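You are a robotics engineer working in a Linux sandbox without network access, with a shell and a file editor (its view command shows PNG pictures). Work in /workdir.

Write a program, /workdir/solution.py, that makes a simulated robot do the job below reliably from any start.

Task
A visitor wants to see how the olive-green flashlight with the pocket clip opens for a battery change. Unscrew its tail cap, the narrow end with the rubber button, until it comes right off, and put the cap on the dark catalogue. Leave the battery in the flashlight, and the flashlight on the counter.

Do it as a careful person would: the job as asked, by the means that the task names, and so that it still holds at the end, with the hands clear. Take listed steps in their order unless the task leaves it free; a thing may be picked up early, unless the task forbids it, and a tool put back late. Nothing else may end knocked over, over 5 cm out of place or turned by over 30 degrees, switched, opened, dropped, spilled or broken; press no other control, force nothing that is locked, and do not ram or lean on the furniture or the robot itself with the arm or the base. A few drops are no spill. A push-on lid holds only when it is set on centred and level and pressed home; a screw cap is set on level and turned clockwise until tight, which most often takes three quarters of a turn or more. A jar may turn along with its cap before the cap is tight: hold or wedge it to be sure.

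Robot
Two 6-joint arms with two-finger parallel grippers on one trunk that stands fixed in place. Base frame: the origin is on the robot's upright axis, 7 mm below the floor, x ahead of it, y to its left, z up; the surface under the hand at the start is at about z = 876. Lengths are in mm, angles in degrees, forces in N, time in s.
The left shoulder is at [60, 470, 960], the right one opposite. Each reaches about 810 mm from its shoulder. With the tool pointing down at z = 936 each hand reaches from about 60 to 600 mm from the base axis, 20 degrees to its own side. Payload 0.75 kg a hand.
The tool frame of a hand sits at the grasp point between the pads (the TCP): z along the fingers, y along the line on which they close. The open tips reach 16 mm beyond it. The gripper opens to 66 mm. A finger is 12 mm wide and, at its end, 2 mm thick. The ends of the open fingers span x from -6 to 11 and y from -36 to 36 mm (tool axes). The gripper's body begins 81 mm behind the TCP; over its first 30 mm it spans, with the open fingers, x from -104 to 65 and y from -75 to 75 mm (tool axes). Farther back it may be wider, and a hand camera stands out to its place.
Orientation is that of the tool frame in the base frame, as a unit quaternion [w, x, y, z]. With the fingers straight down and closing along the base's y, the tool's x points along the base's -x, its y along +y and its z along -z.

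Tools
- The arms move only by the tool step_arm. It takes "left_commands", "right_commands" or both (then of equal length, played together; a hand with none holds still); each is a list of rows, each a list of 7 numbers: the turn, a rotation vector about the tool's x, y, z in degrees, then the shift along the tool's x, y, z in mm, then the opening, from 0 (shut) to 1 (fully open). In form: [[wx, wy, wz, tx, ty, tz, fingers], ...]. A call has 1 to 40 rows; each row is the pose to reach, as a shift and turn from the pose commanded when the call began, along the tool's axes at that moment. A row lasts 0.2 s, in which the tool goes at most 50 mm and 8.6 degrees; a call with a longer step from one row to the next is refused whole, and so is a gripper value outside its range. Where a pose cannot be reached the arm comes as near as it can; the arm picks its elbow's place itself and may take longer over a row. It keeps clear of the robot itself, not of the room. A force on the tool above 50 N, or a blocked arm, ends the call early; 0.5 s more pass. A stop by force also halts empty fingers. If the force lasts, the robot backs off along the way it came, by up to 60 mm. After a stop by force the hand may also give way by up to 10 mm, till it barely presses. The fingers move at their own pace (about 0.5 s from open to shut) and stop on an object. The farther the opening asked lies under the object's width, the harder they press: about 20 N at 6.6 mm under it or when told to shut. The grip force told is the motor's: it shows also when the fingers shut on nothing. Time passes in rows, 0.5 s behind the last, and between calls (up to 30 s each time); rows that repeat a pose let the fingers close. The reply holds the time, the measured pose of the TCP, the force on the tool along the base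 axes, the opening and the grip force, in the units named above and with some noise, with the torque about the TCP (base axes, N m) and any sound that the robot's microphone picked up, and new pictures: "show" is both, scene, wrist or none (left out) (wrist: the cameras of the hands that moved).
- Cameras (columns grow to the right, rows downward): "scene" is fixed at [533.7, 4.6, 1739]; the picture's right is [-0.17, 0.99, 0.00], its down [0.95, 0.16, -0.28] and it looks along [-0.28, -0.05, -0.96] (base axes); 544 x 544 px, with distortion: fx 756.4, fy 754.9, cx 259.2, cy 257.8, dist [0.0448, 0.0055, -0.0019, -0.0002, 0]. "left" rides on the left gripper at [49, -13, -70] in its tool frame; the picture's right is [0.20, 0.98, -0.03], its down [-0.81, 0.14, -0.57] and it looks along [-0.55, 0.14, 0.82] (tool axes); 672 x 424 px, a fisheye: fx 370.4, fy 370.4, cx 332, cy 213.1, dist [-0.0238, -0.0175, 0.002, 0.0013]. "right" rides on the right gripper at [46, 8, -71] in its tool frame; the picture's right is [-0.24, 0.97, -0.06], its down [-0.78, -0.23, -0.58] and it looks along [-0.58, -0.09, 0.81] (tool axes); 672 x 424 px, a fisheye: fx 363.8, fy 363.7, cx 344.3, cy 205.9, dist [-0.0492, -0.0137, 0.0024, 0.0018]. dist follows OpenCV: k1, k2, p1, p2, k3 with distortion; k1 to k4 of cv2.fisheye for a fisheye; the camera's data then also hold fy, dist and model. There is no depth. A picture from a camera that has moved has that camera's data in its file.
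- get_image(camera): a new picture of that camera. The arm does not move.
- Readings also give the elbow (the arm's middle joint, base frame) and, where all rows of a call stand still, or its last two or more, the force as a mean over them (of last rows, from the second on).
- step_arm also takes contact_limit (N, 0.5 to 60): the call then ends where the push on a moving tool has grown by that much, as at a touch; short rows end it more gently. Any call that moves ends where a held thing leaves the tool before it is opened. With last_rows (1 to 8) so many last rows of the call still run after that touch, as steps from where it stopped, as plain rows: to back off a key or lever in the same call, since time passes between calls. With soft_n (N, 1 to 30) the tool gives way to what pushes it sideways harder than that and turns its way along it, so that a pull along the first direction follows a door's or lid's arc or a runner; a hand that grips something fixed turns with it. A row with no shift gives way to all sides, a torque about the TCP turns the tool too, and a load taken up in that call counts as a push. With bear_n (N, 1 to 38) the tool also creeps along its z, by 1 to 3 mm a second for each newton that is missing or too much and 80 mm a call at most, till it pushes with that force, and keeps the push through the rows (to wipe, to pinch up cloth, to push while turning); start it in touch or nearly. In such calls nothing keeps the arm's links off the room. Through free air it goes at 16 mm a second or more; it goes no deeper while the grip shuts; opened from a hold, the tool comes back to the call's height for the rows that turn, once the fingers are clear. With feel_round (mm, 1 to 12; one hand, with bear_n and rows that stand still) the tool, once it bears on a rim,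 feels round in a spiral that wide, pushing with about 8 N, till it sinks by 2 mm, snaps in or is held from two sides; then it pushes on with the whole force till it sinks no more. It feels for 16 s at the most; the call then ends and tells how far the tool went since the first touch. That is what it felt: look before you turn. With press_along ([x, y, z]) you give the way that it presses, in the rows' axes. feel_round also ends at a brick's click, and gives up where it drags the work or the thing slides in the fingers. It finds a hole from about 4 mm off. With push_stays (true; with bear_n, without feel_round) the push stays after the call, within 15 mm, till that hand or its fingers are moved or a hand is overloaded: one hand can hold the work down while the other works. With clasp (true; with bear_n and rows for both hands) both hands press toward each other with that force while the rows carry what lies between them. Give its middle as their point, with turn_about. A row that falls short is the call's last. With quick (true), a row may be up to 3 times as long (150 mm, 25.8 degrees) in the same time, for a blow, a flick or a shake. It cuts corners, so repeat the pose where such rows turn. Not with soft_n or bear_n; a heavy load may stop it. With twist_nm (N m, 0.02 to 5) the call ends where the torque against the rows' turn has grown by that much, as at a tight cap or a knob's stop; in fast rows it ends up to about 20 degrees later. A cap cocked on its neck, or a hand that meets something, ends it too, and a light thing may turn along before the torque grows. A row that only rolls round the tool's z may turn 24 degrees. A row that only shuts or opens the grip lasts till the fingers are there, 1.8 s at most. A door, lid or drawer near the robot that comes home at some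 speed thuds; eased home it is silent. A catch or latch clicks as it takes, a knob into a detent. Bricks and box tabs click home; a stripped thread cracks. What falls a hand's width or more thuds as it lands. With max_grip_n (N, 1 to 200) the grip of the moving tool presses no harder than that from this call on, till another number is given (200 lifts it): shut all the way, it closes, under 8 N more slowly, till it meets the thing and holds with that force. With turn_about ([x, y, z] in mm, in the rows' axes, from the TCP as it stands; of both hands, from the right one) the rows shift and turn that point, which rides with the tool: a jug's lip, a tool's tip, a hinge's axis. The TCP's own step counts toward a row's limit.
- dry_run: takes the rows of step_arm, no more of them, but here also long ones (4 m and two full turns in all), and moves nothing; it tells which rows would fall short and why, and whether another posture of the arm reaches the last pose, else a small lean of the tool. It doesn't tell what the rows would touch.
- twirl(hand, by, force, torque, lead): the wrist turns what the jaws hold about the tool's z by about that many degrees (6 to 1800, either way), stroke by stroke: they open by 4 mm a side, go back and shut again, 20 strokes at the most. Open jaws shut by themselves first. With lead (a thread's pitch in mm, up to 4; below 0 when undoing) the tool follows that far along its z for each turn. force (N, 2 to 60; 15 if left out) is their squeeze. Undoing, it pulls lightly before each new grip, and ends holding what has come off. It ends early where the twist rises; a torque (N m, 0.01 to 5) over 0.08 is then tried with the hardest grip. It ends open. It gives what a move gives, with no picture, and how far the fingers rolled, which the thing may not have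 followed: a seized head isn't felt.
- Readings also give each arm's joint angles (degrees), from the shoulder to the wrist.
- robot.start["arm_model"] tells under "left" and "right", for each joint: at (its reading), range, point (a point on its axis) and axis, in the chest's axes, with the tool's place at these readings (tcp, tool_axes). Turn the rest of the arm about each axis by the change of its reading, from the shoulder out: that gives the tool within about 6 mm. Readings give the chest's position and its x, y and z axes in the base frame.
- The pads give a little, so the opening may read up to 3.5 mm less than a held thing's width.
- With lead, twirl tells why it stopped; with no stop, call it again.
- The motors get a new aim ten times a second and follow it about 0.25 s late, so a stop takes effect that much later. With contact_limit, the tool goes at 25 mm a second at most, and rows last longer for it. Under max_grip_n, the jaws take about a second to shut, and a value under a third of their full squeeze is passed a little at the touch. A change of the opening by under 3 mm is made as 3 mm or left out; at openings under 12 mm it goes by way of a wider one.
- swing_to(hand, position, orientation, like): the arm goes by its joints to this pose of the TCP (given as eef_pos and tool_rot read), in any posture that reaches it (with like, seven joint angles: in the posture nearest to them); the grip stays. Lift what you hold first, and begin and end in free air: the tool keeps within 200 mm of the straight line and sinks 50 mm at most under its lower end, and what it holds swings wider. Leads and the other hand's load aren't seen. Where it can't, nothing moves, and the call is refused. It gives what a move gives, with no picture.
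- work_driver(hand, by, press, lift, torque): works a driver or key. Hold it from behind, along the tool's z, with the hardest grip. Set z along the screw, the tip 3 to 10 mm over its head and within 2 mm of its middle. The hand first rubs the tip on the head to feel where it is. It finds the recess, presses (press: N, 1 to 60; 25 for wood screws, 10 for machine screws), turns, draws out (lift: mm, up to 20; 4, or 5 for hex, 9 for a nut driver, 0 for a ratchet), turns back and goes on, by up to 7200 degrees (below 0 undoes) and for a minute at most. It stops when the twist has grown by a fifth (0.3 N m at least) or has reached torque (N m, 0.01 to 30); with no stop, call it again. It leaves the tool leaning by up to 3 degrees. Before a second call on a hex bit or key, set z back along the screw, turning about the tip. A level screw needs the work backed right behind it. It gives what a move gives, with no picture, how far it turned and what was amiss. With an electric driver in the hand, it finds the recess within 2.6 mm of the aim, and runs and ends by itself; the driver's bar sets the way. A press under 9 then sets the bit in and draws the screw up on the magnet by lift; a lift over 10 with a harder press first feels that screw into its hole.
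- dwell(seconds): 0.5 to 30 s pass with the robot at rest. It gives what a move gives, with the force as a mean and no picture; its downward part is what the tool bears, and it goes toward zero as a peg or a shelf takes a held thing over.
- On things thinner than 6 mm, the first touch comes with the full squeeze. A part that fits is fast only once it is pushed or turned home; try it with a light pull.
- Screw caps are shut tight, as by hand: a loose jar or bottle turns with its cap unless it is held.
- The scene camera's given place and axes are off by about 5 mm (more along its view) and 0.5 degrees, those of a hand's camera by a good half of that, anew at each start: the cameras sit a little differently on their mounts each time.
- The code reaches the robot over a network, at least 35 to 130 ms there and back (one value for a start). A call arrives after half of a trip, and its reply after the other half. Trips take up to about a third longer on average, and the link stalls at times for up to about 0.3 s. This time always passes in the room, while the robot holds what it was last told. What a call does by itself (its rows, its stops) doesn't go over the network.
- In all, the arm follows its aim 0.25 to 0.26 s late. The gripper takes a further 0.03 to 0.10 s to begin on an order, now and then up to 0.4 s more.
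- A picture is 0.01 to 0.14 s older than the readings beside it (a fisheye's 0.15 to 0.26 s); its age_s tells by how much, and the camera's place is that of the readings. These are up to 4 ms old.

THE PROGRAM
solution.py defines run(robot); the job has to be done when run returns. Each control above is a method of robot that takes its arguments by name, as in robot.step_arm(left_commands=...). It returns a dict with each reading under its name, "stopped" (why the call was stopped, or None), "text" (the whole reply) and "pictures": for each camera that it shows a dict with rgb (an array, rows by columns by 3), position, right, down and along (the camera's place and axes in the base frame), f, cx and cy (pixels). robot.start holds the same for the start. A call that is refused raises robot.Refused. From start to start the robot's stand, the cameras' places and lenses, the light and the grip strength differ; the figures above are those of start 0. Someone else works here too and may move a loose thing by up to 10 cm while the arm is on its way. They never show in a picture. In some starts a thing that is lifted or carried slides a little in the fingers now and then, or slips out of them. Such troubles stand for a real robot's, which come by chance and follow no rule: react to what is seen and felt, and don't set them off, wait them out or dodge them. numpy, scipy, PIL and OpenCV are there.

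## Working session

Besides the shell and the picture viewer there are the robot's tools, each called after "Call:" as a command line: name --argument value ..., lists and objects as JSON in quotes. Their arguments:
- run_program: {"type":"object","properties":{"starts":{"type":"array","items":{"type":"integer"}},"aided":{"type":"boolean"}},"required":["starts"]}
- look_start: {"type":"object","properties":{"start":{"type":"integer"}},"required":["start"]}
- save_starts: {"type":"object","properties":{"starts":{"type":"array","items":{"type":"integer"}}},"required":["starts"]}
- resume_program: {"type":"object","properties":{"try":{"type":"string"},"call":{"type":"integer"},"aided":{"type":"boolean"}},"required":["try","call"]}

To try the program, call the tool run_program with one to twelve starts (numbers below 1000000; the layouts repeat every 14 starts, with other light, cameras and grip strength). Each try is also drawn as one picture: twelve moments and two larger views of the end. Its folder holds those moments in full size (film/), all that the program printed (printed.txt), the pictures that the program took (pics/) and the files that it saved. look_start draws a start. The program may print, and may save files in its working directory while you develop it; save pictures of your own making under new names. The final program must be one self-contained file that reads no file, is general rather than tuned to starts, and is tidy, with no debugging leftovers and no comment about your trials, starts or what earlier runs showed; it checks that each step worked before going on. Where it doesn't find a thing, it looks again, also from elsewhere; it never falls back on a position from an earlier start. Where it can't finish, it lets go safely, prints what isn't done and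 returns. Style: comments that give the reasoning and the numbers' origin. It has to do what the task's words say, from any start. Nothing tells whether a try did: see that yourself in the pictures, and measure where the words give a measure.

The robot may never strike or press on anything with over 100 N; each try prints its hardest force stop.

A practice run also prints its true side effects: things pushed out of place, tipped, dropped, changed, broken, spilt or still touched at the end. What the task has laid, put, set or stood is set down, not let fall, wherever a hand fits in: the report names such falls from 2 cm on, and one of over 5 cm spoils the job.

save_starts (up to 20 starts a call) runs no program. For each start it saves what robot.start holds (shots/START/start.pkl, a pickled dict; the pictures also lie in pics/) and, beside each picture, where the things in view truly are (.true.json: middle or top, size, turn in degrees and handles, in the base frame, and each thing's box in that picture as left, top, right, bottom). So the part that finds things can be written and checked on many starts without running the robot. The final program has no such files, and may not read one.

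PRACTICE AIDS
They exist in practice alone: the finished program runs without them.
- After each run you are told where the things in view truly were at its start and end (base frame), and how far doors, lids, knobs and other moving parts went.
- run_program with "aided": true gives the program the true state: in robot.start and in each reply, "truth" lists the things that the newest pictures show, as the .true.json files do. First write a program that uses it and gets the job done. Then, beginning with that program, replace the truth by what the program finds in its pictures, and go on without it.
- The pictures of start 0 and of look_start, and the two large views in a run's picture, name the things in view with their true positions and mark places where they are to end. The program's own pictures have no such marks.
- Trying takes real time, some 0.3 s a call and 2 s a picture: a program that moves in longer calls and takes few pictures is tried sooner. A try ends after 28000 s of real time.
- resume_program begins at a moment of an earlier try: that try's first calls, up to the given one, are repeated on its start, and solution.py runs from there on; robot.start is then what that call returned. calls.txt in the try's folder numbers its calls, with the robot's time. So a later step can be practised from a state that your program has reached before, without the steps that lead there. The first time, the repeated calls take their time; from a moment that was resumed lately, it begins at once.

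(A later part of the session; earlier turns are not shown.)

```bash
cd /workdir && cat parts/30_arm.py parts/40_estimate.py
```

```text
# ---------------------------------------------------------------- the arms

# Link lengths, taken from the joints' places in robot.start["arm_model"].
UPPER_ARM, FOREARM, HAND = np.array([59.55, 0.0, 300.0]), 300.0, 199.7
FULL_OPENING = 66.0
AJAR = 44.0                         # leaves 6 mm a side round the head, 9 round the cap
EMPTY = 8.0                         # fingers that shut further than this hold nothing
# Waist, shoulder, elbow, forearm roll, wrist pitch, tool roll. Narrower than
# the true ranges, to keep off the mast, the straight elbow and the straight wrist.
LOWEST = np.array([-150, -60, 21, -168, 12, -170])
HIGHEST = np.array([85, 66, 135, 168, 123, 170])
# Friction leaves each joint behind its command: reading less command after a
# move down (first row) and up. These are first values; each move renews them.
USUAL_LAG = np.array([[0.15, 1.25, 0.6, 0.15, 0.45, 0.15],
                      [-0.15, -0.65, -0.35, -0.15, -0.1, -0.15]])


class Arm:
    """Kinematics and motion of one arm. Joints and poses are the true ones as
    far as known: the readings plus the offset that the pictures have shown."""

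    def __init__(self, robot, side):
        self.robot, self.side, self.camera = robot, side, Camera(robot, side)
        self.sign = 1 if side == "right" else -1
        self.shoulder = np.add(robot.start["arm_model"][side]["point"][1], robot.start["chest position"])
        self.other = None
        self.offset = np.zeros(6)
        self.travel = 0.0                   # degrees of posture change since the last picture
        self.opening, self.holds = 1.0, False
        self._read(robot.start)
        self._anchor()

    def links(self, q):
        """The elbow's place and the tool's pose at the joints q."""
        upper = rot_z(self.sign * q[..., 0]) @ rot_y(q[..., 1])
        fore = upper @ rot_y(q[..., 2])
        hand = fore @ rot_z(self.sign * q[..., 3]) @ rot_y(q[..., 4]) @ rot_z(self.sign * q[..., 5])
        elbow = self.shoulder + upper @ UPPER_ARM
        return elbow, Pose(elbow + FOREARM * fore[..., 2] + HAND * hand[..., 2], hand)

    def tool_at(self, q):
        return self.links(q)[1]

    def joints_for(self, tool):
        """Elbow up, wrist bent down. Beyond reach the elbow's angle goes on
        falling, so that such a pose shows as outside the limits."""
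        wrist = tool.backed(HAND).p - self.shoulder
        upper, crook = norm(UPPER_ARM), angle_between(UPPER_ARM, UP)
        cosine = (dot(wrist, wrist) - upper ** 2 - FOREARM ** 2) / (2 * upper * FOREARM)
        bend = np.arccos(np.clip(cosine, -1, 1))
        rise = np.degrees(np.arctan2(FOREARM * np.sin(bend), upper + FOREARM * np.cos(bend)))
        shoulder, elbow = angle_between(wrist, UP) - rise - crook, np.degrees(bend) + crook
        rest = (rot_z(bearing(wrist)) @ rot_y(shoulder + elbow)).swapaxes(-1, -2) @ tool.R
        return np.stack(np.broadcast_arrays(
            self.sign * bearing(wrist), shoulder, elbow - 100 * np.maximum(cosine - 1, 0),
            self.sign * bearing(rest[..., 2]), angle_between(rest[..., 2], UP),
            self.sign * bearing(rest[..., 2, :] * [-1, 1, 1])), -1)

    def leeway(self, q):
        """How far each joint is inside its limits."""
        q = q - self.offset
        room = np.minimum(q - LOWEST, HIGHEST - q)
        # Rolled half round, the bracket on the hand's back would meet the forearm.
        room[..., 4] = np.minimum(room[..., 4], HIGHEST[4] - 23 * ramp(np.abs(q[..., 5]), 90, 135) - q[..., 4])
        return room

    @property
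    def joints(self):
        return self.reading + self.offset

    @property
    def tool(self):
        return self.tool_at(self.joints)

    def _read(self, reply):
        # The tool's pose is told with more digits than the joints' angles.
        rot = Rotation.from_quat(np.roll(reply[self.side + "_tool_rot"], -1)).as_matrix()
        self.reading = self.joints_for(Pose(reply[self.side + "_eef_pos"], rot))
        self.width = reply[self.side + "_width"]
        self.force = np.array(reply.get(self.side + "_mean force", reply[self.side + "_wrist_force"]))

    def _anchor(self):
        """Rows count from the commanded pose, which isn't told and which a stop
        changes. A swing to where the tool already is makes it known again."""
        self.aim, self.lag = self.reading.copy(), USUAL_LAG.copy()
        here = self.tool_at(self.reading)
        try:
            self._read(self.robot.swing_to(
                hand=self.side, position=here.p.tolist(), like=np.insert(self.reading, 2, 0).tolist(),
                orientation=np.roll(Rotation.from_matrix(here.R).as_quat(), 1).tolist()))
        except self.robot.Refused:
            self.aim -= self.lag.mean(0)

    def _play(self, aims):
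        for first in range(0, len(aims), 40):
            part = aims[first:first + 40]
            steps = self.tool_at(self.aim).inverse() @ self.tool_at(part)
            rows = np.c_[turn_vector(steps.R), steps.p, np.full(len(part), self.opening)]
            try:
                reply = self.robot.step_arm(**{self.side + "_commands": rows.tolist()})
            except self.robot.Refused as refusal:
                raise Trouble(f"a move of the {self.side} arm was refused ({refusal})") from refusal
            self.travel += np.abs(part[-1] - self.aim)[:5].max()
            self.aim = part[-1]
            self._read(reply)
            self.other._read(reply)
            if reply["stopped"] or np.abs(self.reading - self.aim).max() > 8:
                self._anchor()
                raise Trouble(f"the {self.side} arm stopped ({reply['stopped'] or 'short of its aim'})")
            for arm in (self, self.other):
                if arm.holds and arm.width < EMPTY:
                    arm.holds = False
                    raise Trouble(f"the {arm.side} hand has lost what it held")

    def follow(self, path, speed, learn=True):
        """Moves along a list of close-set joint postures, by speed mm a row."""
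        path = np.r_[[self.joints], path]
        # Each joint is commanded ahead by its lag, so that all of them take up
        # their slack first and the tool stays on its line.
        lag, way, turned_at = self.reading - self.aim, np.zeros(6), path[0]
        aims = [self.aim]
        for before, q in zip(path, path[1:]):
            moves = (np.abs(q - turned_at) > 0.04) | ((q - turned_at) * way > 0)
            way = np.where(moves, np.sign(q - turned_at), way)
            turned_at = np.where(moves, q, turned_at)
            lag = np.select([way < 0, way > 0], self.lag, lag)
            aims += [before - self.offset - lag, q - self.offset - lag]
        aims = np.array(aims)
        tools = self.tool_at(aims)
        turns = norm(turn_vector(tools.R[:-1].swapaxes(1, 2) @ tools.R[1:]))
        # A row may turn 8.6 degrees; a running mean eases the start and the end.
        rows = np.max([norm(np.diff(tools.p, axis=0)) / speed, turns / 8,
                       np.abs(np.diff(aims, axis=0)).max(1) / 8], axis=0)
        clock = np.r_[0, np.cumsum(rows + 1e-9)]
        even = np.r_[0, np.linspace(0, clock[-1], int(clock[-1]) + 2), clock[-1], clock[-1]]
        times = np.convolve(even, np.ones(3) / 3, "valid")
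        self._play(np.array([np.interp(times, clock, joint) for joint in aims.T]).T)
        if learn:
            change = self.reading - self.aim - lag
            went = (self.joints - path[0]) * way
            # A joint that stuck shows only that its lag is larger than was thought.
            trust = np.select([went > max(0.1, 0.05 * np.abs(went).max()), change * way < 0], [0.7, 1.0])
            self.lag += np.array([way < 0, way > 0]) * trust * change

    def settle(self, q, within):
        """Corrects by the readings till the tool is within so many mm and degrees.
        The joints come to rest some 0.25 degrees off at random, so 1 mm is luck."""
        goal = self.tool_at(q)
        for tries in range(8):
            miss = self.tool.inverse() @ goal
            if max(norm(miss.p), norm(turn_vector(miss.R))) < within + 0.15 * tries:
                break
            self.follow([q], 15)

    def _line(self, goal):
        """Postures on the straight way to goal, as far as the arm can go, and whether it gets there."""
        path = self.joints_for(self.tool.toward(goal, np.linspace(0, 1, 25)))
        room = self.leeway(path).min(1)
        good = np.cumprod((room[1:] > min(-3, room[0] - 1)) & (np.abs(np.diff(path, axis=0)).max(1) < 30))
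        return path[:1 + good.sum()], good.all()

    def slide(self, goal, speed=10, learn=True):
        """Moves the tool straight to goal."""
        path, whole = self._line(goal)
        if not whole:
            raise Trouble(f"the {self.side} hand can't reach that far")
        self.follow(path, speed, learn)
        return path[-1]

    def retreat(self, by, speed=10):
        """Moves the tool straight by this much, or as far as it gets."""
        self.follow(self._line(self.tool.shifted(by))[0], speed)

    def reach(self, goal, speed=10, within=1.2):
        self.settle(self.slide(goal, speed), within)

    def creep(self, step):
        """Moves the command on by step, wherever the tool has got to."""
        self._play(np.linspace(self.aim, self.joints_for(self.tool_at(self.aim).shifted(step)), 3)[1:])

    def roll_to(self, angle):
        """Turns the hand about its own axis; rising angles are clockwise seen from the wrist."""
        self.follow(np.linspace(self.joints, np.r_[self.joints[:5], self.sign * angle], 9)[1:], 40, learn=False)

    def relax(self):
        """Takes away any push, so that the hand doesn't jump when it lets go."""
        self._play(np.linspace(self.aim, self.reading - self.lag.mean(0), 4)[1:])

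    def fingers(self, width):
        """Opens to width mm; 0 shuts with the full grip."""
        self.opening, self.holds = float(min(width / FULL_OPENING, 1)), False
        self._play(np.tile(self.aim, (3, 1)))
        self.holds = width == 0 and self.width > EMPTY


# ---------------------------------------------------------------- what is known

class View(Picture):
    """A new picture of a hand's camera, with the posture in which it was taken."""

    def __init__(self, arm):
        super().__init__(arm.camera)
        self.arm, self.reading = arm, arm.reading
        self.mount = arm.tool_at(arm.reading).inverse() @ self.pose


class Thing:
    """A round part. Its pose is kept in the frame of the hand that holds it,
    or in the base frame while no hand does."""

    def __init__(self, name, profile, slot):
        self.name, self.profile, self.slot = name, profile, slot
        self.holder, self.local, self.lost = None, None, False

    @property
    def pose(self):
        return self.holder.tool @ self.local if self.holder else self.local


class Estimate:
    """Kalman filter over all that the hands' cameras can tell: how far each
    joint's reading and each camera's mount are off, the flashlight's length, the
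    poses of its two parts and where it stood. The readings alone miss by up to 25 mm."""

    LENGTH = 24

    def __init__(self, arms):
        self.slots = {arm: np.arange(12) + 12 * k for k, arm in enumerate(arms)}
        self.body = Thing("flashlight", WHOLE, np.arange(25, 30))
        self.cap = Thing("cap", CAP, np.arange(30, 35))
        self.home = Thing("flashlight's place", WHOLE, np.arange(35, 40))
        # Joint offsets that add up to the 2 to 6 degrees that the robot's data
        # name, the mount's 3 mm and 0.3 degrees, and a pocket light of 14 cm.
        per_arm = [1, 1, 1, 3, 1.5, 3] + [3] * 3 + [0.35] * 3
        self.P = np.diag(np.square(per_arm * 2 + [10] + [1] * 15)).astype(float)
        self.x = np.zeros(len(self.P))
        self.x[self.LENGTH] = 140
        for arm in arms:
            arm.offset = np.zeros(6)

    @property
    def length(self):
        return self.x[self.LENGTH]

    def middle(self, thing):
        return middle_of(thing.profile, self.length)

    def centre(self, thing):
        return thing.pose.at(self.middle(thing))

    def _tool(self, arm, x):
        return arm.tool_at(arm.reading + x[self.slots[arm][:6]]) if arm else Pose()

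    def _camera(self, view, x):
        offset, shift, tilt = np.split(x[self.slots[view.arm]], [6, 9])
        return view.arm.tool_at(view.reading + offset) @ view.mount @ Pose(shift, turn(tilt))

    def _pose(self, thing, x):
        return self._tool(thing.holder, x) @ displaced(thing.local, self.middle(thing), x[thing.slot])

    def _update(self, miss, noise, gate=np.inf):
        """Takes in that miss(x) should be zero, unless that is too unlikely."""
        effect, value = slopes(miss, self.x), miss(self.x)
        weight = np.linalg.inv(effect @ self.P @ effect.T + noise)
        if value @ weight @ value > gate:
            return False
        gain = self.P @ effect.T @ weight
        self.x = self.x - gain @ value
        self.P = self.P - gain @ effect @ self.P
        self.P = (self.P + self.P.T) / 2
        for arm, slot in self.slots.items():
            arm.offset = self.x[slot[:6]]
        for thing in (self.body, self.cap, self.home):
            if thing.local:
                thing.local = displaced(thing.local, self.middle(thing), self.x[thing.slot])
            self.x[thing.slot] = 0
        return True

    def _age(self):
        """The links sag with the posture, so the offsets drift as an arm moves."""
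        for arm, slot in self.slots.items():
            self.P[slot[:6], slot[:6]] += 0.2 ** 2 * arm.travel / 60
            arm.travel = 0.0

    def loosen(self, thing, shift, tilt):
        self.P[thing.slot, thing.slot] += np.square(np.r_[np.ones(3) * shift, tilt, tilt])

    def place(self, thing, local, shift, tilt, holder=None):
        """Starts afresh with the thing near this pose."""
        thing.holder, thing.local, thing.lost = holder, local, False
        self.P[thing.slot, :] = self.P[:, thing.slot] = 0
        self.loosen(thing, shift, tilt)

    def mark_home(self):
        """Copies the standing flashlight's state, so that what is learnt later corrects its place too."""
        self.home.local = self.body.local
        self.P[self.home.slot, :] = self.P[self.body.slot, :]
        self.P[:, self.home.slot] = self.P[:, self.body.slot]

    def lose(self, thing, counter):
        """The thing has fallen; the search for it is to begin straight below."""
        below = np.r_[self.centre(thing)[:2], counter]
        thing.holder, thing.local, thing.lost = None, Pose(below - self.middle(thing)), True

    def hand_over(self, thing, holder):
        """From now on the thing moves with holder, or with None stays where it is."""
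        self._age()
        local = self._tool(holder, self.x).inverse() @ thing.pose
        change = np.eye(len(self.x))
        change[thing.slot] = slopes(lambda x: displacement(
            local, self.middle(thing), self._tool(holder, x).inverse() @ self._pose(thing, x)), self.x)
        self.P = change @ self.P @ change.T
        thing.holder, thing.local = holder, local

    def gripped(self, arm, thing):
        """Shut pads bring the axis midway between them, and parallel to them."""
        height = dot(arm.tool.p - thing.pose.p, thing.pose.z)

        def miss(x):
            held = self._tool(arm, x).inverse() @ self._pose(thing, x)
            return np.array([held.at(UP * height)[1], np.degrees(held.z[1])])

        self._update(miss, np.diag([0.8, 1.0]) ** 2, gate=16)

    def locate(self, view):
        """Gives the view its camera's true place, as far as that is known by now."""
        self._age()
        view.pose = self._camera(view, self.x)
        return view

    def _miss(self, thing, view, seen, length):
        """As a function of the state: how far the thing lies from seen, a pose that
        was fitted with this length. A longer one farther off would look the same."""
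        middle = middle_of(thing.profile, length)

        def miss(x):
            near = self._camera(view, x).inverse() @ self._pose(thing, x)
            return displacement(seen, middle, view.pose @ Pose(near.p * length / x[self.LENGTH], near.R))

        return miss

    def take_in(self, thing, sighting, gate=26):
        # Right sightings pass this gate in 9999 of 10000 cases (chi-square of five).
        return self._update(self._miss(thing, sighting.picture, sighting.pose, sighting.length),
                            sighting.doubt, gate)

    def _play_of(self, thing):
        """Covariance of a slide by 1 mm and 1 degree, along the pads or the counter."""
        normal = np.array([0, 1, 0]) if thing.holder else UP
        pivot = np.r_[0, 0, 0, normal @ thing.local.R[:, :2]]
        play = np.zeros_like(self.P)
        play[np.ix_(thing.slot, thing.slot)] = np.diag(np.r_[1 - normal, 0, 0] + 0.01) + np.outer(pivot, pivot)
        return play

    def look(self, thing, view):
        """Finds the thing near where it is thought to be, and learns from that.
        That it has slid is believed only if the outline then fits clearly better."""
        effect = slopes(self._miss(thing, self.locate(view), thing.pose, self.length), self.x)
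        before, play, fits = self.P, self._play_of(thing), []
        for slide, toll in ((0, 0), (4, 0.08), (12, 0.2)):
            doubt = effect @ (before + slide ** 2 * play) @ effect.T + np.eye(5)
            sighting = Sighting(view, thing.pose, doubt, self.length, thing.profile)
            if sighting.sound:
                fits.append((sighting.quality - toll, slide, sighting))
        if fits:
            _, allowed, sighting = max(fits)
            for slide in (0, 1.5, 4, 12):
                self.P = before + slide ** 2 * play
                if slide <= max(allowed, 4) and self.take_in(thing, sighting, gate=15 if slide < 4 else 26):
                    return True
        self.P = before
        return False
```

```bash
cd /workdir && cat parts/50_plan.py; cat dev/build.sh dev/debug.py dev/hack.py dev/hackbuild.py dev/sub.py
```

```text
# ---------------------------------------------------------------- planning

# Balls (x, y, z, radius; tool frame) round the open fingers and round the rest
# of the hand: rail, motor, camera and bracket, after the sizes in the robot's data.
FINGER_BALLS = np.array([[2, side * y, z, r] for side in (-1, 1)
                         for y, z, r in ((35, 6, 10), (40, -22, 15), (46, -55, 22))], float)
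HAND_BALLS = np.array([[0, -48, -92, 30], [0, 48, -92, 30], [0, 0, -105, 40], [0, 0, -155, 38],
                       [52, 0, -88, 32], [-87, 0, -115, 36]], float)
FINGER_TIPS = np.array([[x, side * (AJAR / 2 + 2), 16] for x in (-6, 6) for side in (-1, 1)])
CAMERA = np.array([50.0, 0, -72])
GAZE = rot_y(-20) @ UP              # the camera sees this way past the fingers
STAND_OFF = 65                      # a grip is approached from this far along the fingers
FAR_OFF = 105                       # or from here, while the hand's own place is still unsure
LEANS = np.arange(0, 71, 5)         # a hand that leans reaches farther
ALL_ROUND = np.arange(-180, 180, 7.5)
EASY = 6                            # a plan that costs more comes near a joint's limit
LIFT = 40                           # things rise and sink straight by this much
ROLL = 145                          # a stroke rolls the wrist from +ROLL to -ROLL
RAISED = np.array([0.0, -15, 50, 0, 90, 0])     # hand 40 cm over the shoulder, drawn in


def grip_pose(height, lean, azimuth):
    """The tool in a thing's frame: on its axis, leaning from it toward azimuth.
    The camera is on the lower side, where it sees the most of the thing."""
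    return Pose(UP * height, rot_z(azimuth) @ rot_y(lean) @ np.diag([1.0, -1, -1]))


def moved_balls(pose, balls):
    centres = pose.at(balls[:, :3])
    return np.concatenate([centres, np.broadcast_to(balls[:, 3:], centres.shape[:-1] + (1,))], -1)


def ball_gaps(balls, others):
    """For each ball the gap to the nearest of the others."""
    a, b = balls[..., :3], others[..., :3]
    square = column(dot(a, a)) + dot(b, b)[..., None, :] - 2 * a @ b.swapaxes(-1, -2)
    return (np.sqrt(np.abs(square)) - others[..., None, :, 3]).min(-1) - balls[..., 3]


def pinch(room, easy):
    """A cost that is 0 with easy room, 1 with none, and steep beyond."""
    return np.sum(np.maximum(1 - room / easy, 0) ** 2 + 30 * np.maximum(-room / easy, 0), axis=-1)


class Planner:
    """Chooses grips, postures and paths that keep clear of what is known to be there."""

    def __init__(self, estimate, counter, clearings, bottles):
        self.things = [thing for thing in (estimate.body, estimate.cap) if thing.local]
        self.length, self.counter, self.clearings = estimate.length, counter, clearings
        # Upright posts (place, radius, top): the robot's mast, and each bottle's
        # body and neck with 15 mm to spare.
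        self.posts = [(np.array([-90, 0]), 70, 3000)] + [
            (place, radius * self.length + 15, counter + top * self.length + 15)
            for place in bottles for radius, top in ((0.24, 1.3), (0.12, 1.55))]

    def thing_balls(self, thing):
        low, high = thing.profile[0][0] * self.length + 10, thing.profile[-1][0] * self.length - 12
        balls = [[0, 0, height, 15] for height in np.linspace(low, high, 1 + int((high - low) / 20))]
        return moved_balls(thing.local, np.array(balls))

    def balls(self, arm, q, loaded=True):
        loads = [self.thing_balls(thing) for thing in self.things if loaded and thing.holder is arm]
        fingers = FINGER_BALLS * ([1, 0.5, 1, 1] if loads else 1)
        elbow, tool = arm.links(q)
        balls = moved_balls(tool, np.concatenate([[[0, 0, -HAND, 42]] * 6, HAND_BALLS, fingers, *loads]))
        balls[..., :6, :3] += (elbow - tool.backed(HAND).p)[..., None, :] * column(np.linspace(0, 1, 6))
        return balls

    def others(self, arm):
        """The other arm, and the things that this one doesn't hold."""
        loose = [self.thing_balls(thing) for thing in self.things if not thing.holder]
        return np.concatenate([self.balls(arm.other, arm.other.joints), *loose])

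    def gaps(self, balls, others):
        z, radius = balls[..., 2], balls[..., 3]
        gaps = np.minimum(z - radius - self.counter, ball_gaps(balls, others))
        for place, width, top in self.posts:
            gaps = np.minimum(gaps, np.maximum(norm(balls[..., :2] - place) - width, z - top) - radius)
        return gaps

    def elbow_room(self, arm, tool):
        """The gap to the other arm, as this one comes down to the pose tool."""
        q = arm.joints_for(tool.shifted(UP * column([0, LIFT, 2 * LIFT])))
        return ball_gaps(self.balls(arm, q), self.balls(arm.other, arm.other.joints)).min()

    def cost(self, arm, q, others, loaded=True):
        balls = self.balls(arm, q, loaded)
        # Mugs and glasses of up to 11 cm are hard to see, so they are taken to
        # stand everywhere but round the flashlight's place and on the catalogue.
        free = balls[..., 2] - self.counter - 110
        for place, radius in self.clearings:
            free = np.maximum(free, radius - norm(balls[..., :2] - place[:2]))
        return (pinch(arm.leeway(q), np.array([10, 10, 22, 20, 10, 12]))
                + pinch(self.gaps(balls, others), 40) + 0.1 * pinch(free - balls[..., 3], 30)
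                # Near the waist's axis a small miss of the wrist swings the whole arm.
                + pinch(norm(balls[..., :1, :2] - arm.shoulder[:2]) - 100, 60))

    def route(self, arm, goal):
        """A path of joint postures, by three stops, that keeps an open flashlight's tail up."""
        start, others = arm.joints, self.others(arm)
        blend = np.array([np.interp(np.linspace(0, 4, 33), range(5), e) for e in np.eye(5)]).T
        straight = np.linspace(start, goal, 5)

        def path(detours):
            return blend @ straight + blend[:, 1:4] @ detours.reshape(-1, 3, 6)

        def cost(detours):
            q = path(detours)
            tool = arm.tool_at(q)
            toll = 1 + 3 * self.cost(arm, q, others)
            for thing in self.things:
                if thing.holder is arm and thing.profile is not CAP:
                    toll += (np.maximum(angle_between(tool.R @ thing.local.z, UP) - 20, 0) / 12) ** 2
            way = norm(np.diff(tool.p, axis=1)) + 2 * norm(np.diff(q, axis=1))
            return dot(way, toll[:, 1:] + toll[:, :-1])

        overhead = (RAISED - straight[1:4]) * [0, 1, 1, 0, 0, 0]
        guesses = np.outer([0, 0.3, 0.6, 1], overhead.ravel())
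        best = path(cheapest(cost, guesses, 14, [150] * 12, narrowing=0.8))[0]
        gaps = self.gaps(self.balls(arm, best), others).min(1)
        if gaps.min() < min(0, gaps[0] - 3) or arm.leeway(best).min() < min(-1, arm.leeway(start).min()):
            raise Trouble(f"no clear way for the {arm.side} arm")
        return best[1:]

    def lookout(self, arm, point, distance):
        """A posture from which the hand's camera looks steeply down at point."""
        others = self.others(arm)
        # Shut fingers hide the picture's middle, and leave its upper corners free.
        gazes = turn(column([-22, 22] if arm.holds else [0]) * [1, 0, 0]) @ GAZE

        def cost(q):
            tool = arm.tool_at(q)
            sight = point - tool.at(CAMERA)
            aside = np.min([angle_between(sight, tool.R @ gaze) for gaze in gazes], axis=0)
            return ((aside / 8) ** 2 + ((norm(sight) - distance) / 40) ** 2
                    + ((angle_between(sight, -UP) - 35) / 25) ** 2 + (norm(q - arm.joints) / 200) ** 2
                    + 3 * self.cost(arm, q, others))

        return cheapest(cost, arm.joints, np.array([40, 25, 25, 40, 30, 100]), [1200] * 8)

    def _best_grip(self, arm, pose, grips, cost, other_joints=RAISED):
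        """The grip, and its cost, that leaves the most room to come from the stand-off and to lift."""
        others = self.balls(arm.other, other_joints, loaded=False)
        tool = pose @ grips
        postures = [arm.joints_for(each) for each in (tool, tool.backed(STAND_OFF), tool.shifted(UP * LIFT))]
        cost = cost + (postures[0][:, 5] / 150) ** 2 + sum(
            self.cost(arm, q, others, loaded=False) + (norm(q - postures[0]) / 90) ** 2 for q in postures)
        return grips.pick(np.argmin(cost)), cost.min()

    def grip(self, arm, pose, height):
        """A grip on a standing thing, as steep as is easy, and its cost."""
        lean, azimuth = (a.ravel() for a in np.meshgrid(LEANS, ALL_ROUND))
        return self._best_grip(arm, pose, grip_pose(height, lean, azimuth), (lean / 40) ** 2)

    def grip_like(self, arm, pose, grip):
        """The same grip on a thing in the other hand, turned about its axis no more than needed."""
        return self._best_grip(arm, pose, Pose(R=rot_z(ALL_ROUND)) @ grip, (ALL_ROUND / 60) ** 2, arm.other.joints)[0]

    def low_grip(self, arm, pose, height, leans):
        """A grip on a low thing, drawn back so that the finger tips stay 4 mm above
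        what it lies on, and its cost. The first of leans is liked best."""
        lean, azimuth = (a.ravel() for a in np.meshgrid(leans, ALL_ROUND))
        tool = pose @ grip_pose(height, lean, azimuth)
        lowest = tool.at(FINGER_TIPS)[..., 2].min(1)
        ground = pose.at(UP * height)[2] - CAP[1][1] * self.length
        back = np.maximum(ground + 4 - lowest, 0) / np.maximum(-tool.z[:, 2], 0.1)
        cost = ((lean - leans[0]) / 40) ** 2 + (back / 7) ** 2 + 5 * np.maximum(back - 12, 0)
        return self._best_grip(arm, pose, pose.inverse() @ tool.backed(column(back)), cost)

    def landing(self, arm, foot, places, costs, tilts, spin_cost=0):
        """The tool pose that sets foot, a frame in the tool's, on one of the places, and its cost."""
        others = self.others(arm)
        which, spin, tilt = (a.ravel() for a in np.meshgrid(range(len(places)), np.arange(-180, 180, 10), tilts))
        # A tilt toward the shoulder lengthens the reach. The fingers must still open sideways.
        hinge = unit(np.cross(places[which] - arm.shoulder, UP))
        tool = Pose(places[which], turn(hinge * column(tilt)) @ rot_z(spin)) @ foot.inverse()
        low, high = arm.joints_for(tool), arm.joints_for(tool.shifted(UP * LIFT))
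        cost = (self.cost(arm, low, others, loaded=False) + self.cost(arm, high, others, loaded=False)
                + np.asarray(costs)[which] + (tilt / 10) ** 2 + (tool.R[:, 2, 1] / 0.1) ** 2
                + spin_cost * (spin / 90) ** 2 + (norm(high - arm.joints) / 250) ** 2)
        return tool.pick(np.argmin(cost)), cost.min()

    def meeting(self, worker, body, home):
        """Where the other hand is to take the flashlight by its head, so that the
        worker can turn the cap along its axis. Gives the flashlight's pose there,
        which is as near to home and as upright as is easy, and the other hand's grip."""
        helper = worker.other
        on_cap = grip_pose(self.length, 0, 0)

        def choice(x):
            pose = Pose(x[..., :3], turn(x[..., 3:5] @ np.eye(3)[:2]) @ rot_z(x[..., 5]))
            return pose, grip_pose(HEAD_GRIP * self.length, x[..., 6], x[..., 7])

        def cost(x):
            pose, grip = choice(x)
            holding, coming = (helper.joints_for((pose @ grip).backed(back)) for back in (0, FAR_OFF))
            giving, leaving, turning, over = (worker.joints_for((pose @ each).backed(back))
                                              for each in (body.local.inverse(), on_cap) for back in (0, STAND_OFF))
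            turning[:, 5], over[:, 5] = ROLL, -ROLL
            giver, taker = self.balls(worker, giving, False), self.balls(helper, holding, False)
            return (sum(self.cost(helper, q, giver, False) for q in (holding, coming))
                    + sum(self.cost(worker, q, taker, False) for q in (giving, leaving, turning, over))
                    + sum(pinch(q[:, 4:5] - LOWEST[4], 25) for q in (holding, coming, giving, turning))
                    + (norm(x[:, 3:5]) / 22) ** 2 + ((x[:, 6] - 85) / 12) ** 2
                    + norm(pose.p - home) / 250)

        guess = [320, 0, self.counter + 170, 0, 0, 0, 85, 0]
        spread = np.array([90, 110, 50, 12, 12, 150, 6, 150])
        return choice(cheapest(cost, guess, spread, [3000] + [700] * 13, narrowing=0.72))


#!/bin/bash
cd /workdir; cat parts/*.py dev/debug.py > solution.py; python3 -c "import ast;ast.parse(open('solution.py').read())"; python3 -m pyflakes <(cat parts/*.py) 2>/dev/null


# ======== dev only
import pickle,time,traceback
np.set_printoptions(linewidth=200,formatter={'float':lambda x:f'{round(float(x),1)+0:g}'})
DBG=dict(log=[],out=open('dbg.txt','w'),truth=[],clock=0,n=0,sights=[],t0=time.time())
def say(*a): print(f"[{DBG['n']} {DBG['clock']:.0f}s]",*a,file=DBG['out'],flush=True)
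class Spy:
    def __init__(s,r): s.r=r;s.start=r.start;s.Refused=r.Refused
    def __getattr__(s,n):
        def f(**k):
            DBG['n']+=1
            d=getattr(s.r,n)(**k)
            DBG['clock']=d.get('clock',DBG['clock'])
            if n=='get_image':
                DBG['log'].append((str(DBG['n']),d,None));DBG['truth']=d.get('truth',[])
            elif d['stopped'] or 'sound' in d['text'] or 'short' in d['text']: say('!!',n,d['stopped'],[l for l in d['text'].split('\n') if not l.startswith(('left_','right_','chest','clock'))])
            return d
        return f
def tru(name,near=None):
    c=[t for t in DBG['truth'] if t['name']==name]
    if near is not None: c=[t for t in c if norm(np.array(t['centre'])-near)<160]
    return c[0] if c else None
def wrap(cls,name,after=None,before=None):
    f=getattr(cls,name)
    def g(self,*a,**k):
        if before: before(self,*a,**k)
        r=f(self,*a,**k)
        if after: after(self,r,*a,**k)
        return r
    setattr(cls,name,g)
def _sight(s,r,picture,guess,doubt,length,profile): DBG.setdefault('fits',[]).append((s,guess,doubt))
wrap(Sighting,'__init__',_sight)
def _take(e,r,thing,s,**k):
    if r: DBG['taken']=s
wrap(Estimate,'take_in',_take)
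def _see0(e,thing,view): DBG['guess']=thing.pose;DBG['fits']=[];DBG['taken']=None
def _see(e,r,thing,view):
    fits=DBG['fits'];s=DBG['taken'] or fits[0][0];t=tru('slim clip flashlight' if thing is e.body else 'tail cap',thing.pose.at(e.middle(thing)))
    c=thing.pose.at(UP*e.length*(0.412 if thing is e.body else 0.913))
    say(f"  see#{len(DBG['sights'])} {view.arm.side[0]} {thing.name[:3]} {'ok' if r else 'NO'}{[f[0] for f in fits].index(s)} {s.support:.2f}/{s.cover:.2f} inn",displacement(DBG['guess'],s.middle,s.pose).round(),f'L {e.length:.1f} tilt {angle_between(thing.pose.z,UP):.0f}',*(('err',(c-t['centre']).round(),t['tilt']) if t else ()))
    pts,n=outline(s.picture,s.pose,s.length,s.profile)
    g,d=fits[0][1:]
    DBG['sights'].append(([i for i,l in enumerate(DBG['log']) if any(c is view.data for c in l[1]['pictures'].values())][0],s.picture.project(s.pose.at(pts)) if len(pts) else np.zeros((0,2)),bool(r),s.support,
       dict(cam=(view.pose.p,view.pose.R),guess=(g.p,g.R),doubt=d,length=s.length,profile=[k for k in ('WHOLE','OPEN','CAP') if globals()[k] is s.profile][0],casts=list(view.arm.camera.casts),fit=(s.pose.p,s.pose.R),own=thing.holder is view.arm,held=thing.holder is not None)))
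wrap(Estimate,'look',_see,_see0)
wrap(Workplace,'notice',lambda j,r,t,*a,**k: say('  notice',t.name,r,j.estimate.centre(t).round(),t.pose.z))
def _cr(*a,f=cover_round):
    r=f(*a);say('  cover_round',r,len(DBG['log'])-1,a[1]);return r
cover_round=_cr
def print(*a,file=None,flush=False,p=print):
    if file is None: say('PRINT',*a)
    p(*a,file=file,flush=flush)
wrap(Arm,'settle',lambda a,r,q,*x,**k: say('  settle',a.side[0],(a.tool.inverse()@a.tool_at(q)).p,'q',a.joints.round()))
wrap(Arm,'fingers',lambda a,r,w: say('  fingers',a.side[0],round(w),'->',a.width,'F',a.force))
wrap(Arm,'creep',lambda a,r,s: say('  creep',a.tool.p,a.force,a.width))
wrap(Job,'go',lambda j,r,a,*x,**k: say(' go',a.side[0],a.tool.p.round(),'q',a.joints.round()))
wrap(Planner,'grip',lambda p,r,a,*x,**k: say(' grip',a.side[0],f'cost {r[1]:.1f} lean {angle_between(r[0].z,-UP):.0f} az {bearing(r[0].R[:,1]):.0f}'))
wrap(Planner,'landing',lambda p,r,a,*x,**k: say(' landing',a.side[0],r[0].p.round(),f'cost {r[1]:.1f} lean {angle_between(r[0].z,-UP):.0f}'))
wrap(Planner,'meeting',lambda p,r,*x,**k: say(' meeting',r[0].p.round(),f'tilt {angle_between(r[0].z,UP):.0f} lean {angle_between(r[1].z,-UP):.0f}'))
for _n in 'survey confirm fetch pass_on unscrew lay_cap take_back stand set_down recover fetch_cap check search withdraw'.split():
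    if hasattr(Job,_n): wrap(Job,_n,None,lambda j,*a,_n=_n,**k: say(_n.upper()))
_run=run
def run(robot):
    try: _run(Spy(robot))
    except Exception: say(traceback.format_exc());print('EXC',traceback.format_exc()[-200:])
    finally:
        say('real',round(time.time()-DBG['t0']),'cpu',round(time.process_time()))
        pickle.dump(DBG['log'],open('log.pkl','wb'));pickle.dump(DBG['sights'],open('sights.pkl','wb'))
wrap(Workplace,'trace_catalogue',lambda j,r,c,since=0: say('  trace',c.name,since,*(() if r is None else (r.mean(0).round(),f'{cover_share(r,j.length):.2f}'))))

# ======== dev only: injected faults, chosen by the scene camera's f
HACK=dict(event=None,step=None)
for _n in 'fetch pass_on unscrew lay_cap take_back stand set_down fetch_cap check recover'.split():
    wrap(Job,_n,None,lambda j,*a,_n=_n,**k: HACK.update(step=_n,job=j))
def _drop(arm):
    say('** DROP',arm.tool.p,arm.tool.z)
    arm.robot.step_arm(**{arm.side+'_commands':[[0]*6+[0.8]]*4+[[0]*7]*4})
_play0=Arm._play
def _play(arm,aims):
    ev,j=HACK['event'],HACK.get('job')
    if ev and ev[0]=='drop' and arm.holds and HACK['step']==ev[1]:
        thing=j.cap if j.cap.holder is arm else j.body
        if thing.holder is arm:
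            h=(arm.tool_at(aims+arm.offset)@thing.local).at(UP*thing.profile[0][0]*j.length)[:,2]-j.home[2]
            hit=np.flatnonzero(h>ev[2] if ev[2]>0 else h<-ev[2])
            if len(hit):
                HACK['event']=None;_play0(arm,aims[:hit[0]+1]);_drop(arm);aims=aims[hit[0]:hit[0]+1] if ev[3] else aims[hit[0]:]
    _play0(arm,aims)
Arm._play=_play
def _moved(j,arm,thing,grip):
    ev=HACK['event']
    if ev and ev[0]=='move':
        HACK['event']=None;say('** MOVE');thing.local=thing.local.shifted(ev[1]);j.home=j.home+ev[1]
wrap(Job,'pick_up',None,_moved)
def _movedcat(j):
    ev=HACK['event']
    if ev and ev[0]=='cat':
        HACK['event']=None;say('** MOVE CAT');j.catalogue=j.catalogue+ev[1][:2]
        for p in j.overviews: p.shift=np.array(ev[1])
wrap(Job,'lay_cap',None,_movedcat)
def _fa(picture,centre,*a,f=from_above):
    s=getattr(picture,'shift',0);r=f(picture,centre-s,*a);return (r[0]+s,)+r[1:]
from_above=_fa
_run1=run
def run(robot):
    HACK['event']=EVENTS.get(round(sum(c['f']*c['cx'] for c in robot.start['pictures'].values())));say('event',HACK['event'])
    _run1(robot)
import sys,pickle,os
ev=eval(sys.argv[1])
E={round(sum(c['f']*c['cx'] for c in pickle.load(open(f'/workdir/shots/{n}/start.pkl','rb'))['pictures'].values())):e for n,e in ev.items()}
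assert len(E)==len(ev)
os.system('/workdir/dev/build.sh')
open('/workdir/solution.py','a').write(f'\nEVENTS={E}\n'+open('/workdir/dev/hack.py').read())
def sub(f,a,b):
    f='/workdir/'+f
    s=open(f).read(); assert s.count(a)==1,(f,a,s.count(a)); open(f,'w').write(s.replace(a,b))
def between(f,a,b,new):
    "replace from marker a up to (not including) marker b"
    f='/workdir/'+f
    s=open(f).read(); assert s.count(a)==1,(f,a,s.count(a)); i=s.index(a); k=s.index(b,i+1) if b else len(s); open(f,'w').write(s[:i]+new+s[k:])
```

```bash
cd /workdir && cat dev/mock.py dev/t_move.py dev/replay.py dev/sum.sh dev/steps.sh dev/verify.py
```

```text
"""Kinematic mock: exercises planning and control flow with stubbed vision.  mock.py START[:event@call]..."""
import sys,glob,pickle,time,os
os.chdir('/tmp')
for _f in sorted(glob.glob('/workdir/parts/*.py')): exec(compile(open(_f).read(),_f,'exec'))
np.set_printoptions(linewidth=200,formatter={'float':lambda x:f'{round(float(x))+0:g}'})
W=pickle.load(open('/workdir/dev/worlds.pkl','rb'));USUAL_LAG[:]=0
class Mock:
    class Refused(Exception): pass
    def __init__(s,n,event=None):
        s.start=pickle.load(open(f'/workdir/shots/{n}/start.pkl','rb'));w=W[n];s.n=0;s.event=event
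        b=w['slim clip flashlight'];s.L=b['size'][2]/0.825;s.z=b['foot_top_z'][0]
        s.pose={'flashlight':Pose([*b['centre'][:2],s.z])};s.pose['cap']=s.pose['flashlight'];s.turned=0;s.off=False
        c=w['bound catalogue'];s.cat=(np.array([[1,1,0],[-1,1,0],[-1,-1,0],[1,-1,0]])*c['size']/2@rot_z(c['yaw']).T+c['centre'])[:,:2]
        s.bottles=[np.array(x) for x in w.get('b',[])]
        s.tool={a:Pose(s.start[a+'_eef_pos'],Rotation.from_quat(np.roll(s.start[a+'_tool_rot'],-1)).as_matrix()) for a in('left','right')}
        s.width={a:66 for a in s.tool};s.held={a:None for a in s.tool}
    def reply(s):
        d=dict(stopped=None)
        for a,t in s.tool.items(): d.update({a+'_eef_pos':t.p,a+'_tool_rot':np.roll(Rotation.from_matrix(t.R).as_quat(),1),a+'_width':s.width[a],a+'_wrist_force':[0,0,0]})
        return d
    def swing_to(s,**k): return s.reply()
    def drop(s,a,lying):
        name=s.held[a][0];s.held[a]=None;s.width[a]=0;rnd=np.random.default_rng(s.n);h=0.91 if name=='cap' and s.off else 0.5
        c=s.pose[name].at(UP*h*s.L);c[2]=s.z+12;c[:2]+=rnd.normal(size=2)*25
        p=Pose(c,rot_z(rnd.uniform(0,360))@rot_y(90*lying))@Pose(-UP*h*s.L)
        for k in ([name] if s.off else s.pose): s.pose[k]=p
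        print('   ** drop',name,c,p.z*100)
    def step_arm(s,**k):
        (a,rows),=k.items();a=a.split('_')[0];rows=np.array(rows);s.n+=1
        P=Pose(rows[:,3:6],turn(rows[:,:3]));R=np.r_[[np.eye(3)],P.R]
        assert norm(turn_vector(R[:-1].swapaxes(1,2)@R[1:])).max()<8.6 and norm(np.diff(np.r_[[[0,0,0]],P.p],axis=0)).max()<50
        new=s.tool[a]@P.pick(-1);o='left' if a=='right' else 'right'
        if rows[-1,6]>0: s.width[a]=rows[-1,6]*66;s.held[a]=None
        elif s.width[a]>35:
            s.width[a]=0
            for name in('cap','flashlight'):
                q=s.pose[name].inverse().at(new.p)
                if norm(q[:2])<16 and (0.83*s.L<q[2]<s.L+12 if name=='cap' else 0<q[2]<0.83*s.L): s.held[a]=name,new.inverse()@s.pose[name];s.width[a]=23;break
        elif s.held[a]:
            name,local=s.held[a];p=new@local
            if s.held[o] and not s.off:
                s.turned+=np.abs(turn_vector(R[:-1].swapaxes(1,2)@R[1:])[:,2]).sum()
                if s.turned<780: new=Pose(s.tool[a].p,new.R)
                else: s.off=True
            else:
                low=min(p.at(UP*h*s.L)[2] for h in((0.826,1) if name=='cap' and s.off else (0,0.8)))-12*norm(p.z[:2])
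                floor=s.z+9*(depth_in(s.cat,[new.p])[0]>0)
                new=new.shifted(UP*max(floor-low,0))
                for k in ([name] if s.off else s.pose): s.pose[k]=new@local
        s.tool[a]=new
        if s.event and s.held[a] and STEP[0]==s.event and not (s.held[o] and not s.off): s.event=None;s.drop(a,True)
        return s.reply()
STEP=[None]
def setup(m):
    global bottle_places,catalogue_outline,cover_round,battery_shows,spot
    class S: support=cover=quality=0.5
    def vinit(v,arm): v.camera=arm.camera;v.arm,v.reading=arm,arm.reading;v.mount=Pose(CAMERA);v.pose=arm.tool@v.mount
    View.__init__=vinit;Picture.__init__=lambda p,c:vars(p).update(pose=Pose([500,0,1700]),camera=c)
    bottle_places=lambda *a:m.bottles
    catalogue_outline=lambda *a:m.cat
    cover_round=lambda v,p:depth_in(m.cat,[p])[0]>12
    battery_shows=lambda *a:True
    def spot(p,L,profile,levels,lying=False):
        s=S();s.pose=m.pose['cap' if profile is CAP else 'flashlight'];s.picture=p;return [s]
    def look(e,thing,view):
        e.x[e.LENGTH]=m.L;t=m.pose[thing.name]
        return norm(t.at(e.middle(thing))-e.centre(thing))<20
    Estimate.look=look;Estimate.take_in=lambda *a,**k:True
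def wrap(cls,name,after=None,before=None):
    f=getattr(cls,name)
    def g(self,*a,**k):
        if before: before(self,*a,**k)
        r=f(self,*a,**k)
        if after: after(self,r,*a,**k)
        return r
    setattr(cls,name,g)
def _b(n): STEP[0]=n;print(n.upper(),end=' ')
for _n in 'fetch pass_on unscrew lay_cap take_back stand recover fetch_cap check'.split(): wrap(Job,_n,None,lambda j,*a,_n=_n,**k:_b(_n))
V='-v' in sys.argv
wrap(Planner,'_best_grip',lambda p,r,a,pose,*x: (V or 6<r[1]<40) and print(f'[grip {a.side[0]} {r[1]:.1f} lean {angle_between(r[0].z,-UP):.0f} back {norm(r[0].p[:2]):.0f}]',end=' '))
wrap(Planner,'landing',lambda p,r,a,*x,**k: (V or STEP[0] in('lay_cap','stand','unscrew')) and print(f'[land {a.side[0]} {r[1]:.1f} lean {angle_between(r[0].z,-UP):.0f}]',end=' '))
wrap(Planner,'meeting',lambda p,r,*x: print('[meet',r[0].p,f'tilt {angle_between(r[0].z,UP):.0f}]',end=' '))
def _route(p,r,a,g):
    gap=p.gaps(p.balls(a,r),p.others(a)).min()
    if gap<15: print(f'<gap {gap:.0f}>',end=' ')
wrap(Planner,'route',_route)
if __name__=='__main__':
  for arg in sys.argv[1:]:
    if arg[0]=='-': continue
    n,_,ev=arg.partition(':');m=Mock(int(n),ev or None);setup(m);t=time.time();print('==',arg,end=' ');STEP[0]=None
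    run(m);print('   calls',m.n,f'{time.time()-t:.0f}s cap depth',depth_in(m.cat,[m.pose['cap'].at(UP*.9*m.L)]),'body',m.pose['flashlight'].p,m.pose['flashlight'].z*100)
exec(open('/workdir/dev/replay.py').read())
import re,copy
class R:
    class Refused(Exception): pass
    def __init__(s,n): s.start=pickle.load(open(f'/workdir/shots/{n}/start.pkl','rb'))
    def swing_to(s,**k): return s.start
    def get_image(s,camera): return s.next
def raw(c): return Pose(c['position'],Rotation.from_matrix(np.array([c['right'],c['down'],c['along']],float).T).as_matrix())
res={}
for run in sys.argv[1:]:
    n=run.split('start')[1];r=R(n);j=Job(r);L=pickle.load(open(run+'/log.pkl','rb'));txt=open(run+'/dbg.txt').read()
    nc=int(re.search(r'\[(\d+) \d+s\] CONFIRM',txt)[1]);ng=int(re.search(r'\[(\d+) \d+s\] +fingers . 0 ',txt)[1])
    arms={a.side:a for a in j.arms};mount={s:a.tool.inverse()@raw(r.start['pictures'][s]) for s,a in arms.items()}
    V=[]
    for k,d,_ in L:
        if int(k)>ng: break
        (cam,c),=d['pictures'].items();r.next=d
        if cam=='scene': scene=d;continue
        a=arms[cam];a.reading=a.joints_for(raw(c)@mount[cam].inverse());V.append((int(k),View(a)))
    b=[t for l in L for t in l[1]['truth'] if t['name']=='slim clip flashlight'][0]
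    Lf=pickle.load(open(run+'/sights.pkl','rb'))[-1][4]['length']
    rest=[v for k,v in V if k>nc];r.next=scene
    j.sweep=lambda a,w:[v for k,v in V if k<=nc and v.arm is a]
    j.worker_for=lambda g:rest[0].arm;j.view_of=lambda *a,**k:None;j.notice=lambda *a,**k:True;j.trace_catalogue=lambda *a:None
    j.survey();e=j.estimate;x0,P0,l0=e.x.copy(),e.P.copy(),e.body.local;a=rest[0].arm;out=[]
    for name,loose,move in(('base',0,None),('loose',25,None),('m0',25,0),('m2',25,2)):
        e.x,e.P,e.body.local=x0.copy(),P0.copy(),l0;ok=0;prev=a.reading=V[0][1].reading
        for i,v in enumerate(rest):
            a.reading=v.reading;a.travel=np.abs(prev-v.reading)[:5].max();prev=v.reading
            if i==move: e.body.local=e.body.local.shifted(rot_z(int(n)*77.)@[35,0,0])
            if i<3: e.loosen(e.body,[loose,loose,0],0)
            ok+=e.look(e.body,v)
        g=(a.tool.inverse()@e.body.pose).at(UP*TUBE_GRIP*e.length)
        if name=='base': g0=g
        row=np.r_[g-g0,e.length-Lf,e.body.pose.p[2]-b['foot_top_z'][0],len(rest)-ok];res.setdefault(name,[]).append(row)
for k,v in res.items(): print(k,'rms (grip xyz, L, z, missed)',np.sqrt(np.mean(np.square(v),0)),'max',np.abs(v).max(0))
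exec(open('/workdir/dev/v.py').read())
class Canned(Camera):
    def __init__(s,data,casts=None): s.data=data;s.casts=[] if casts is None else [np.median(casts,0)]*5
    def shoot(s): return s.data
def sights(run):
    L=pickle.load(open(run+'/log.pkl','rb'));S=pickle.load(open(run+'/sights.pkl','rb'))
    for i,s in enumerate(S):
        (cam,c),=L[s[0]][1]['pictures'].items();m=s[4]
        def pic(c=c,m=m):
            p=Picture(Canned(c,m['casts']));p.pose=Pose(*m['cam']);p.rgb=c['rgb'];return p
        yield i,pic,m,s
#!/bin/bash
# short digest of the runs given
for d in "$@"; do echo "== $d $(tail -1 $d/dbg.txt)"; grep -E 'PRINT|!!| NO[0-9]| ok[12]|notice .* False|cover_round False|Error| 0\.[0-3][0-9]/' $d/dbg.txt | cut -c1-200 | head -${N:-14}; done
#!/bin/bash
for d in "$@"; do echo $d $(grep -c 'fingers . 0 ' $d/dbg.txt) $(grep -E '^\[[0-9]+ [0-9]+s\] [A-Z_]+$' $d/dbg.txt | grep -vE 'SEARCH|SET_DOWN|SURVEY|WITHDRAW' | awk '{print tolower($3)}' | tr '\n' ' '); done | grep -v ' confirm fetch pass_on unscrew lay_cap take_back stand check$'
import sys,pickle,numpy as np
for r in sys.argv[1:]:
    T={};L=pickle.load(open(r+'/log.pkl','rb'))
    others=[t['centre'] for l in L for t in l[1].get('truth',[]) if 'flashlight' in t['name'] and 'finch' not in t['name'] and 'clip' not in t['name']]
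    for tag,d,_ in L:
        for t in d.get('truth',[]):
            if t['name'] in('tail cap','battery') and others and np.linalg.norm(np.subtract(others,t['centre']),axis=1).min()<110: continue
            T[t['name']]=t
    if not T: print(r,'no truth');continue
    b,c,k,a=(T.get(n) for n in('slim clip flashlight','tail cap','bound catalogue','battery'))
    d=np.subtract(c['centre'],k['centre']);y=np.radians(k['yaw']);u=np.abs([d[0]*np.cos(y)+d[1]*np.sin(y),-d[0]*np.sin(y)+d[1]*np.cos(y)])
    print(r,'cap inside by',round((np.array(k['size'][:2])/2-u).min()),'foot-top',c['foot_top_z'][0]-k['foot_top_z'][1],'tilt',c['tilt'],'| body tilt',b['tilt'],'battery',a and np.subtract(a['centre'],b['centre']))
```

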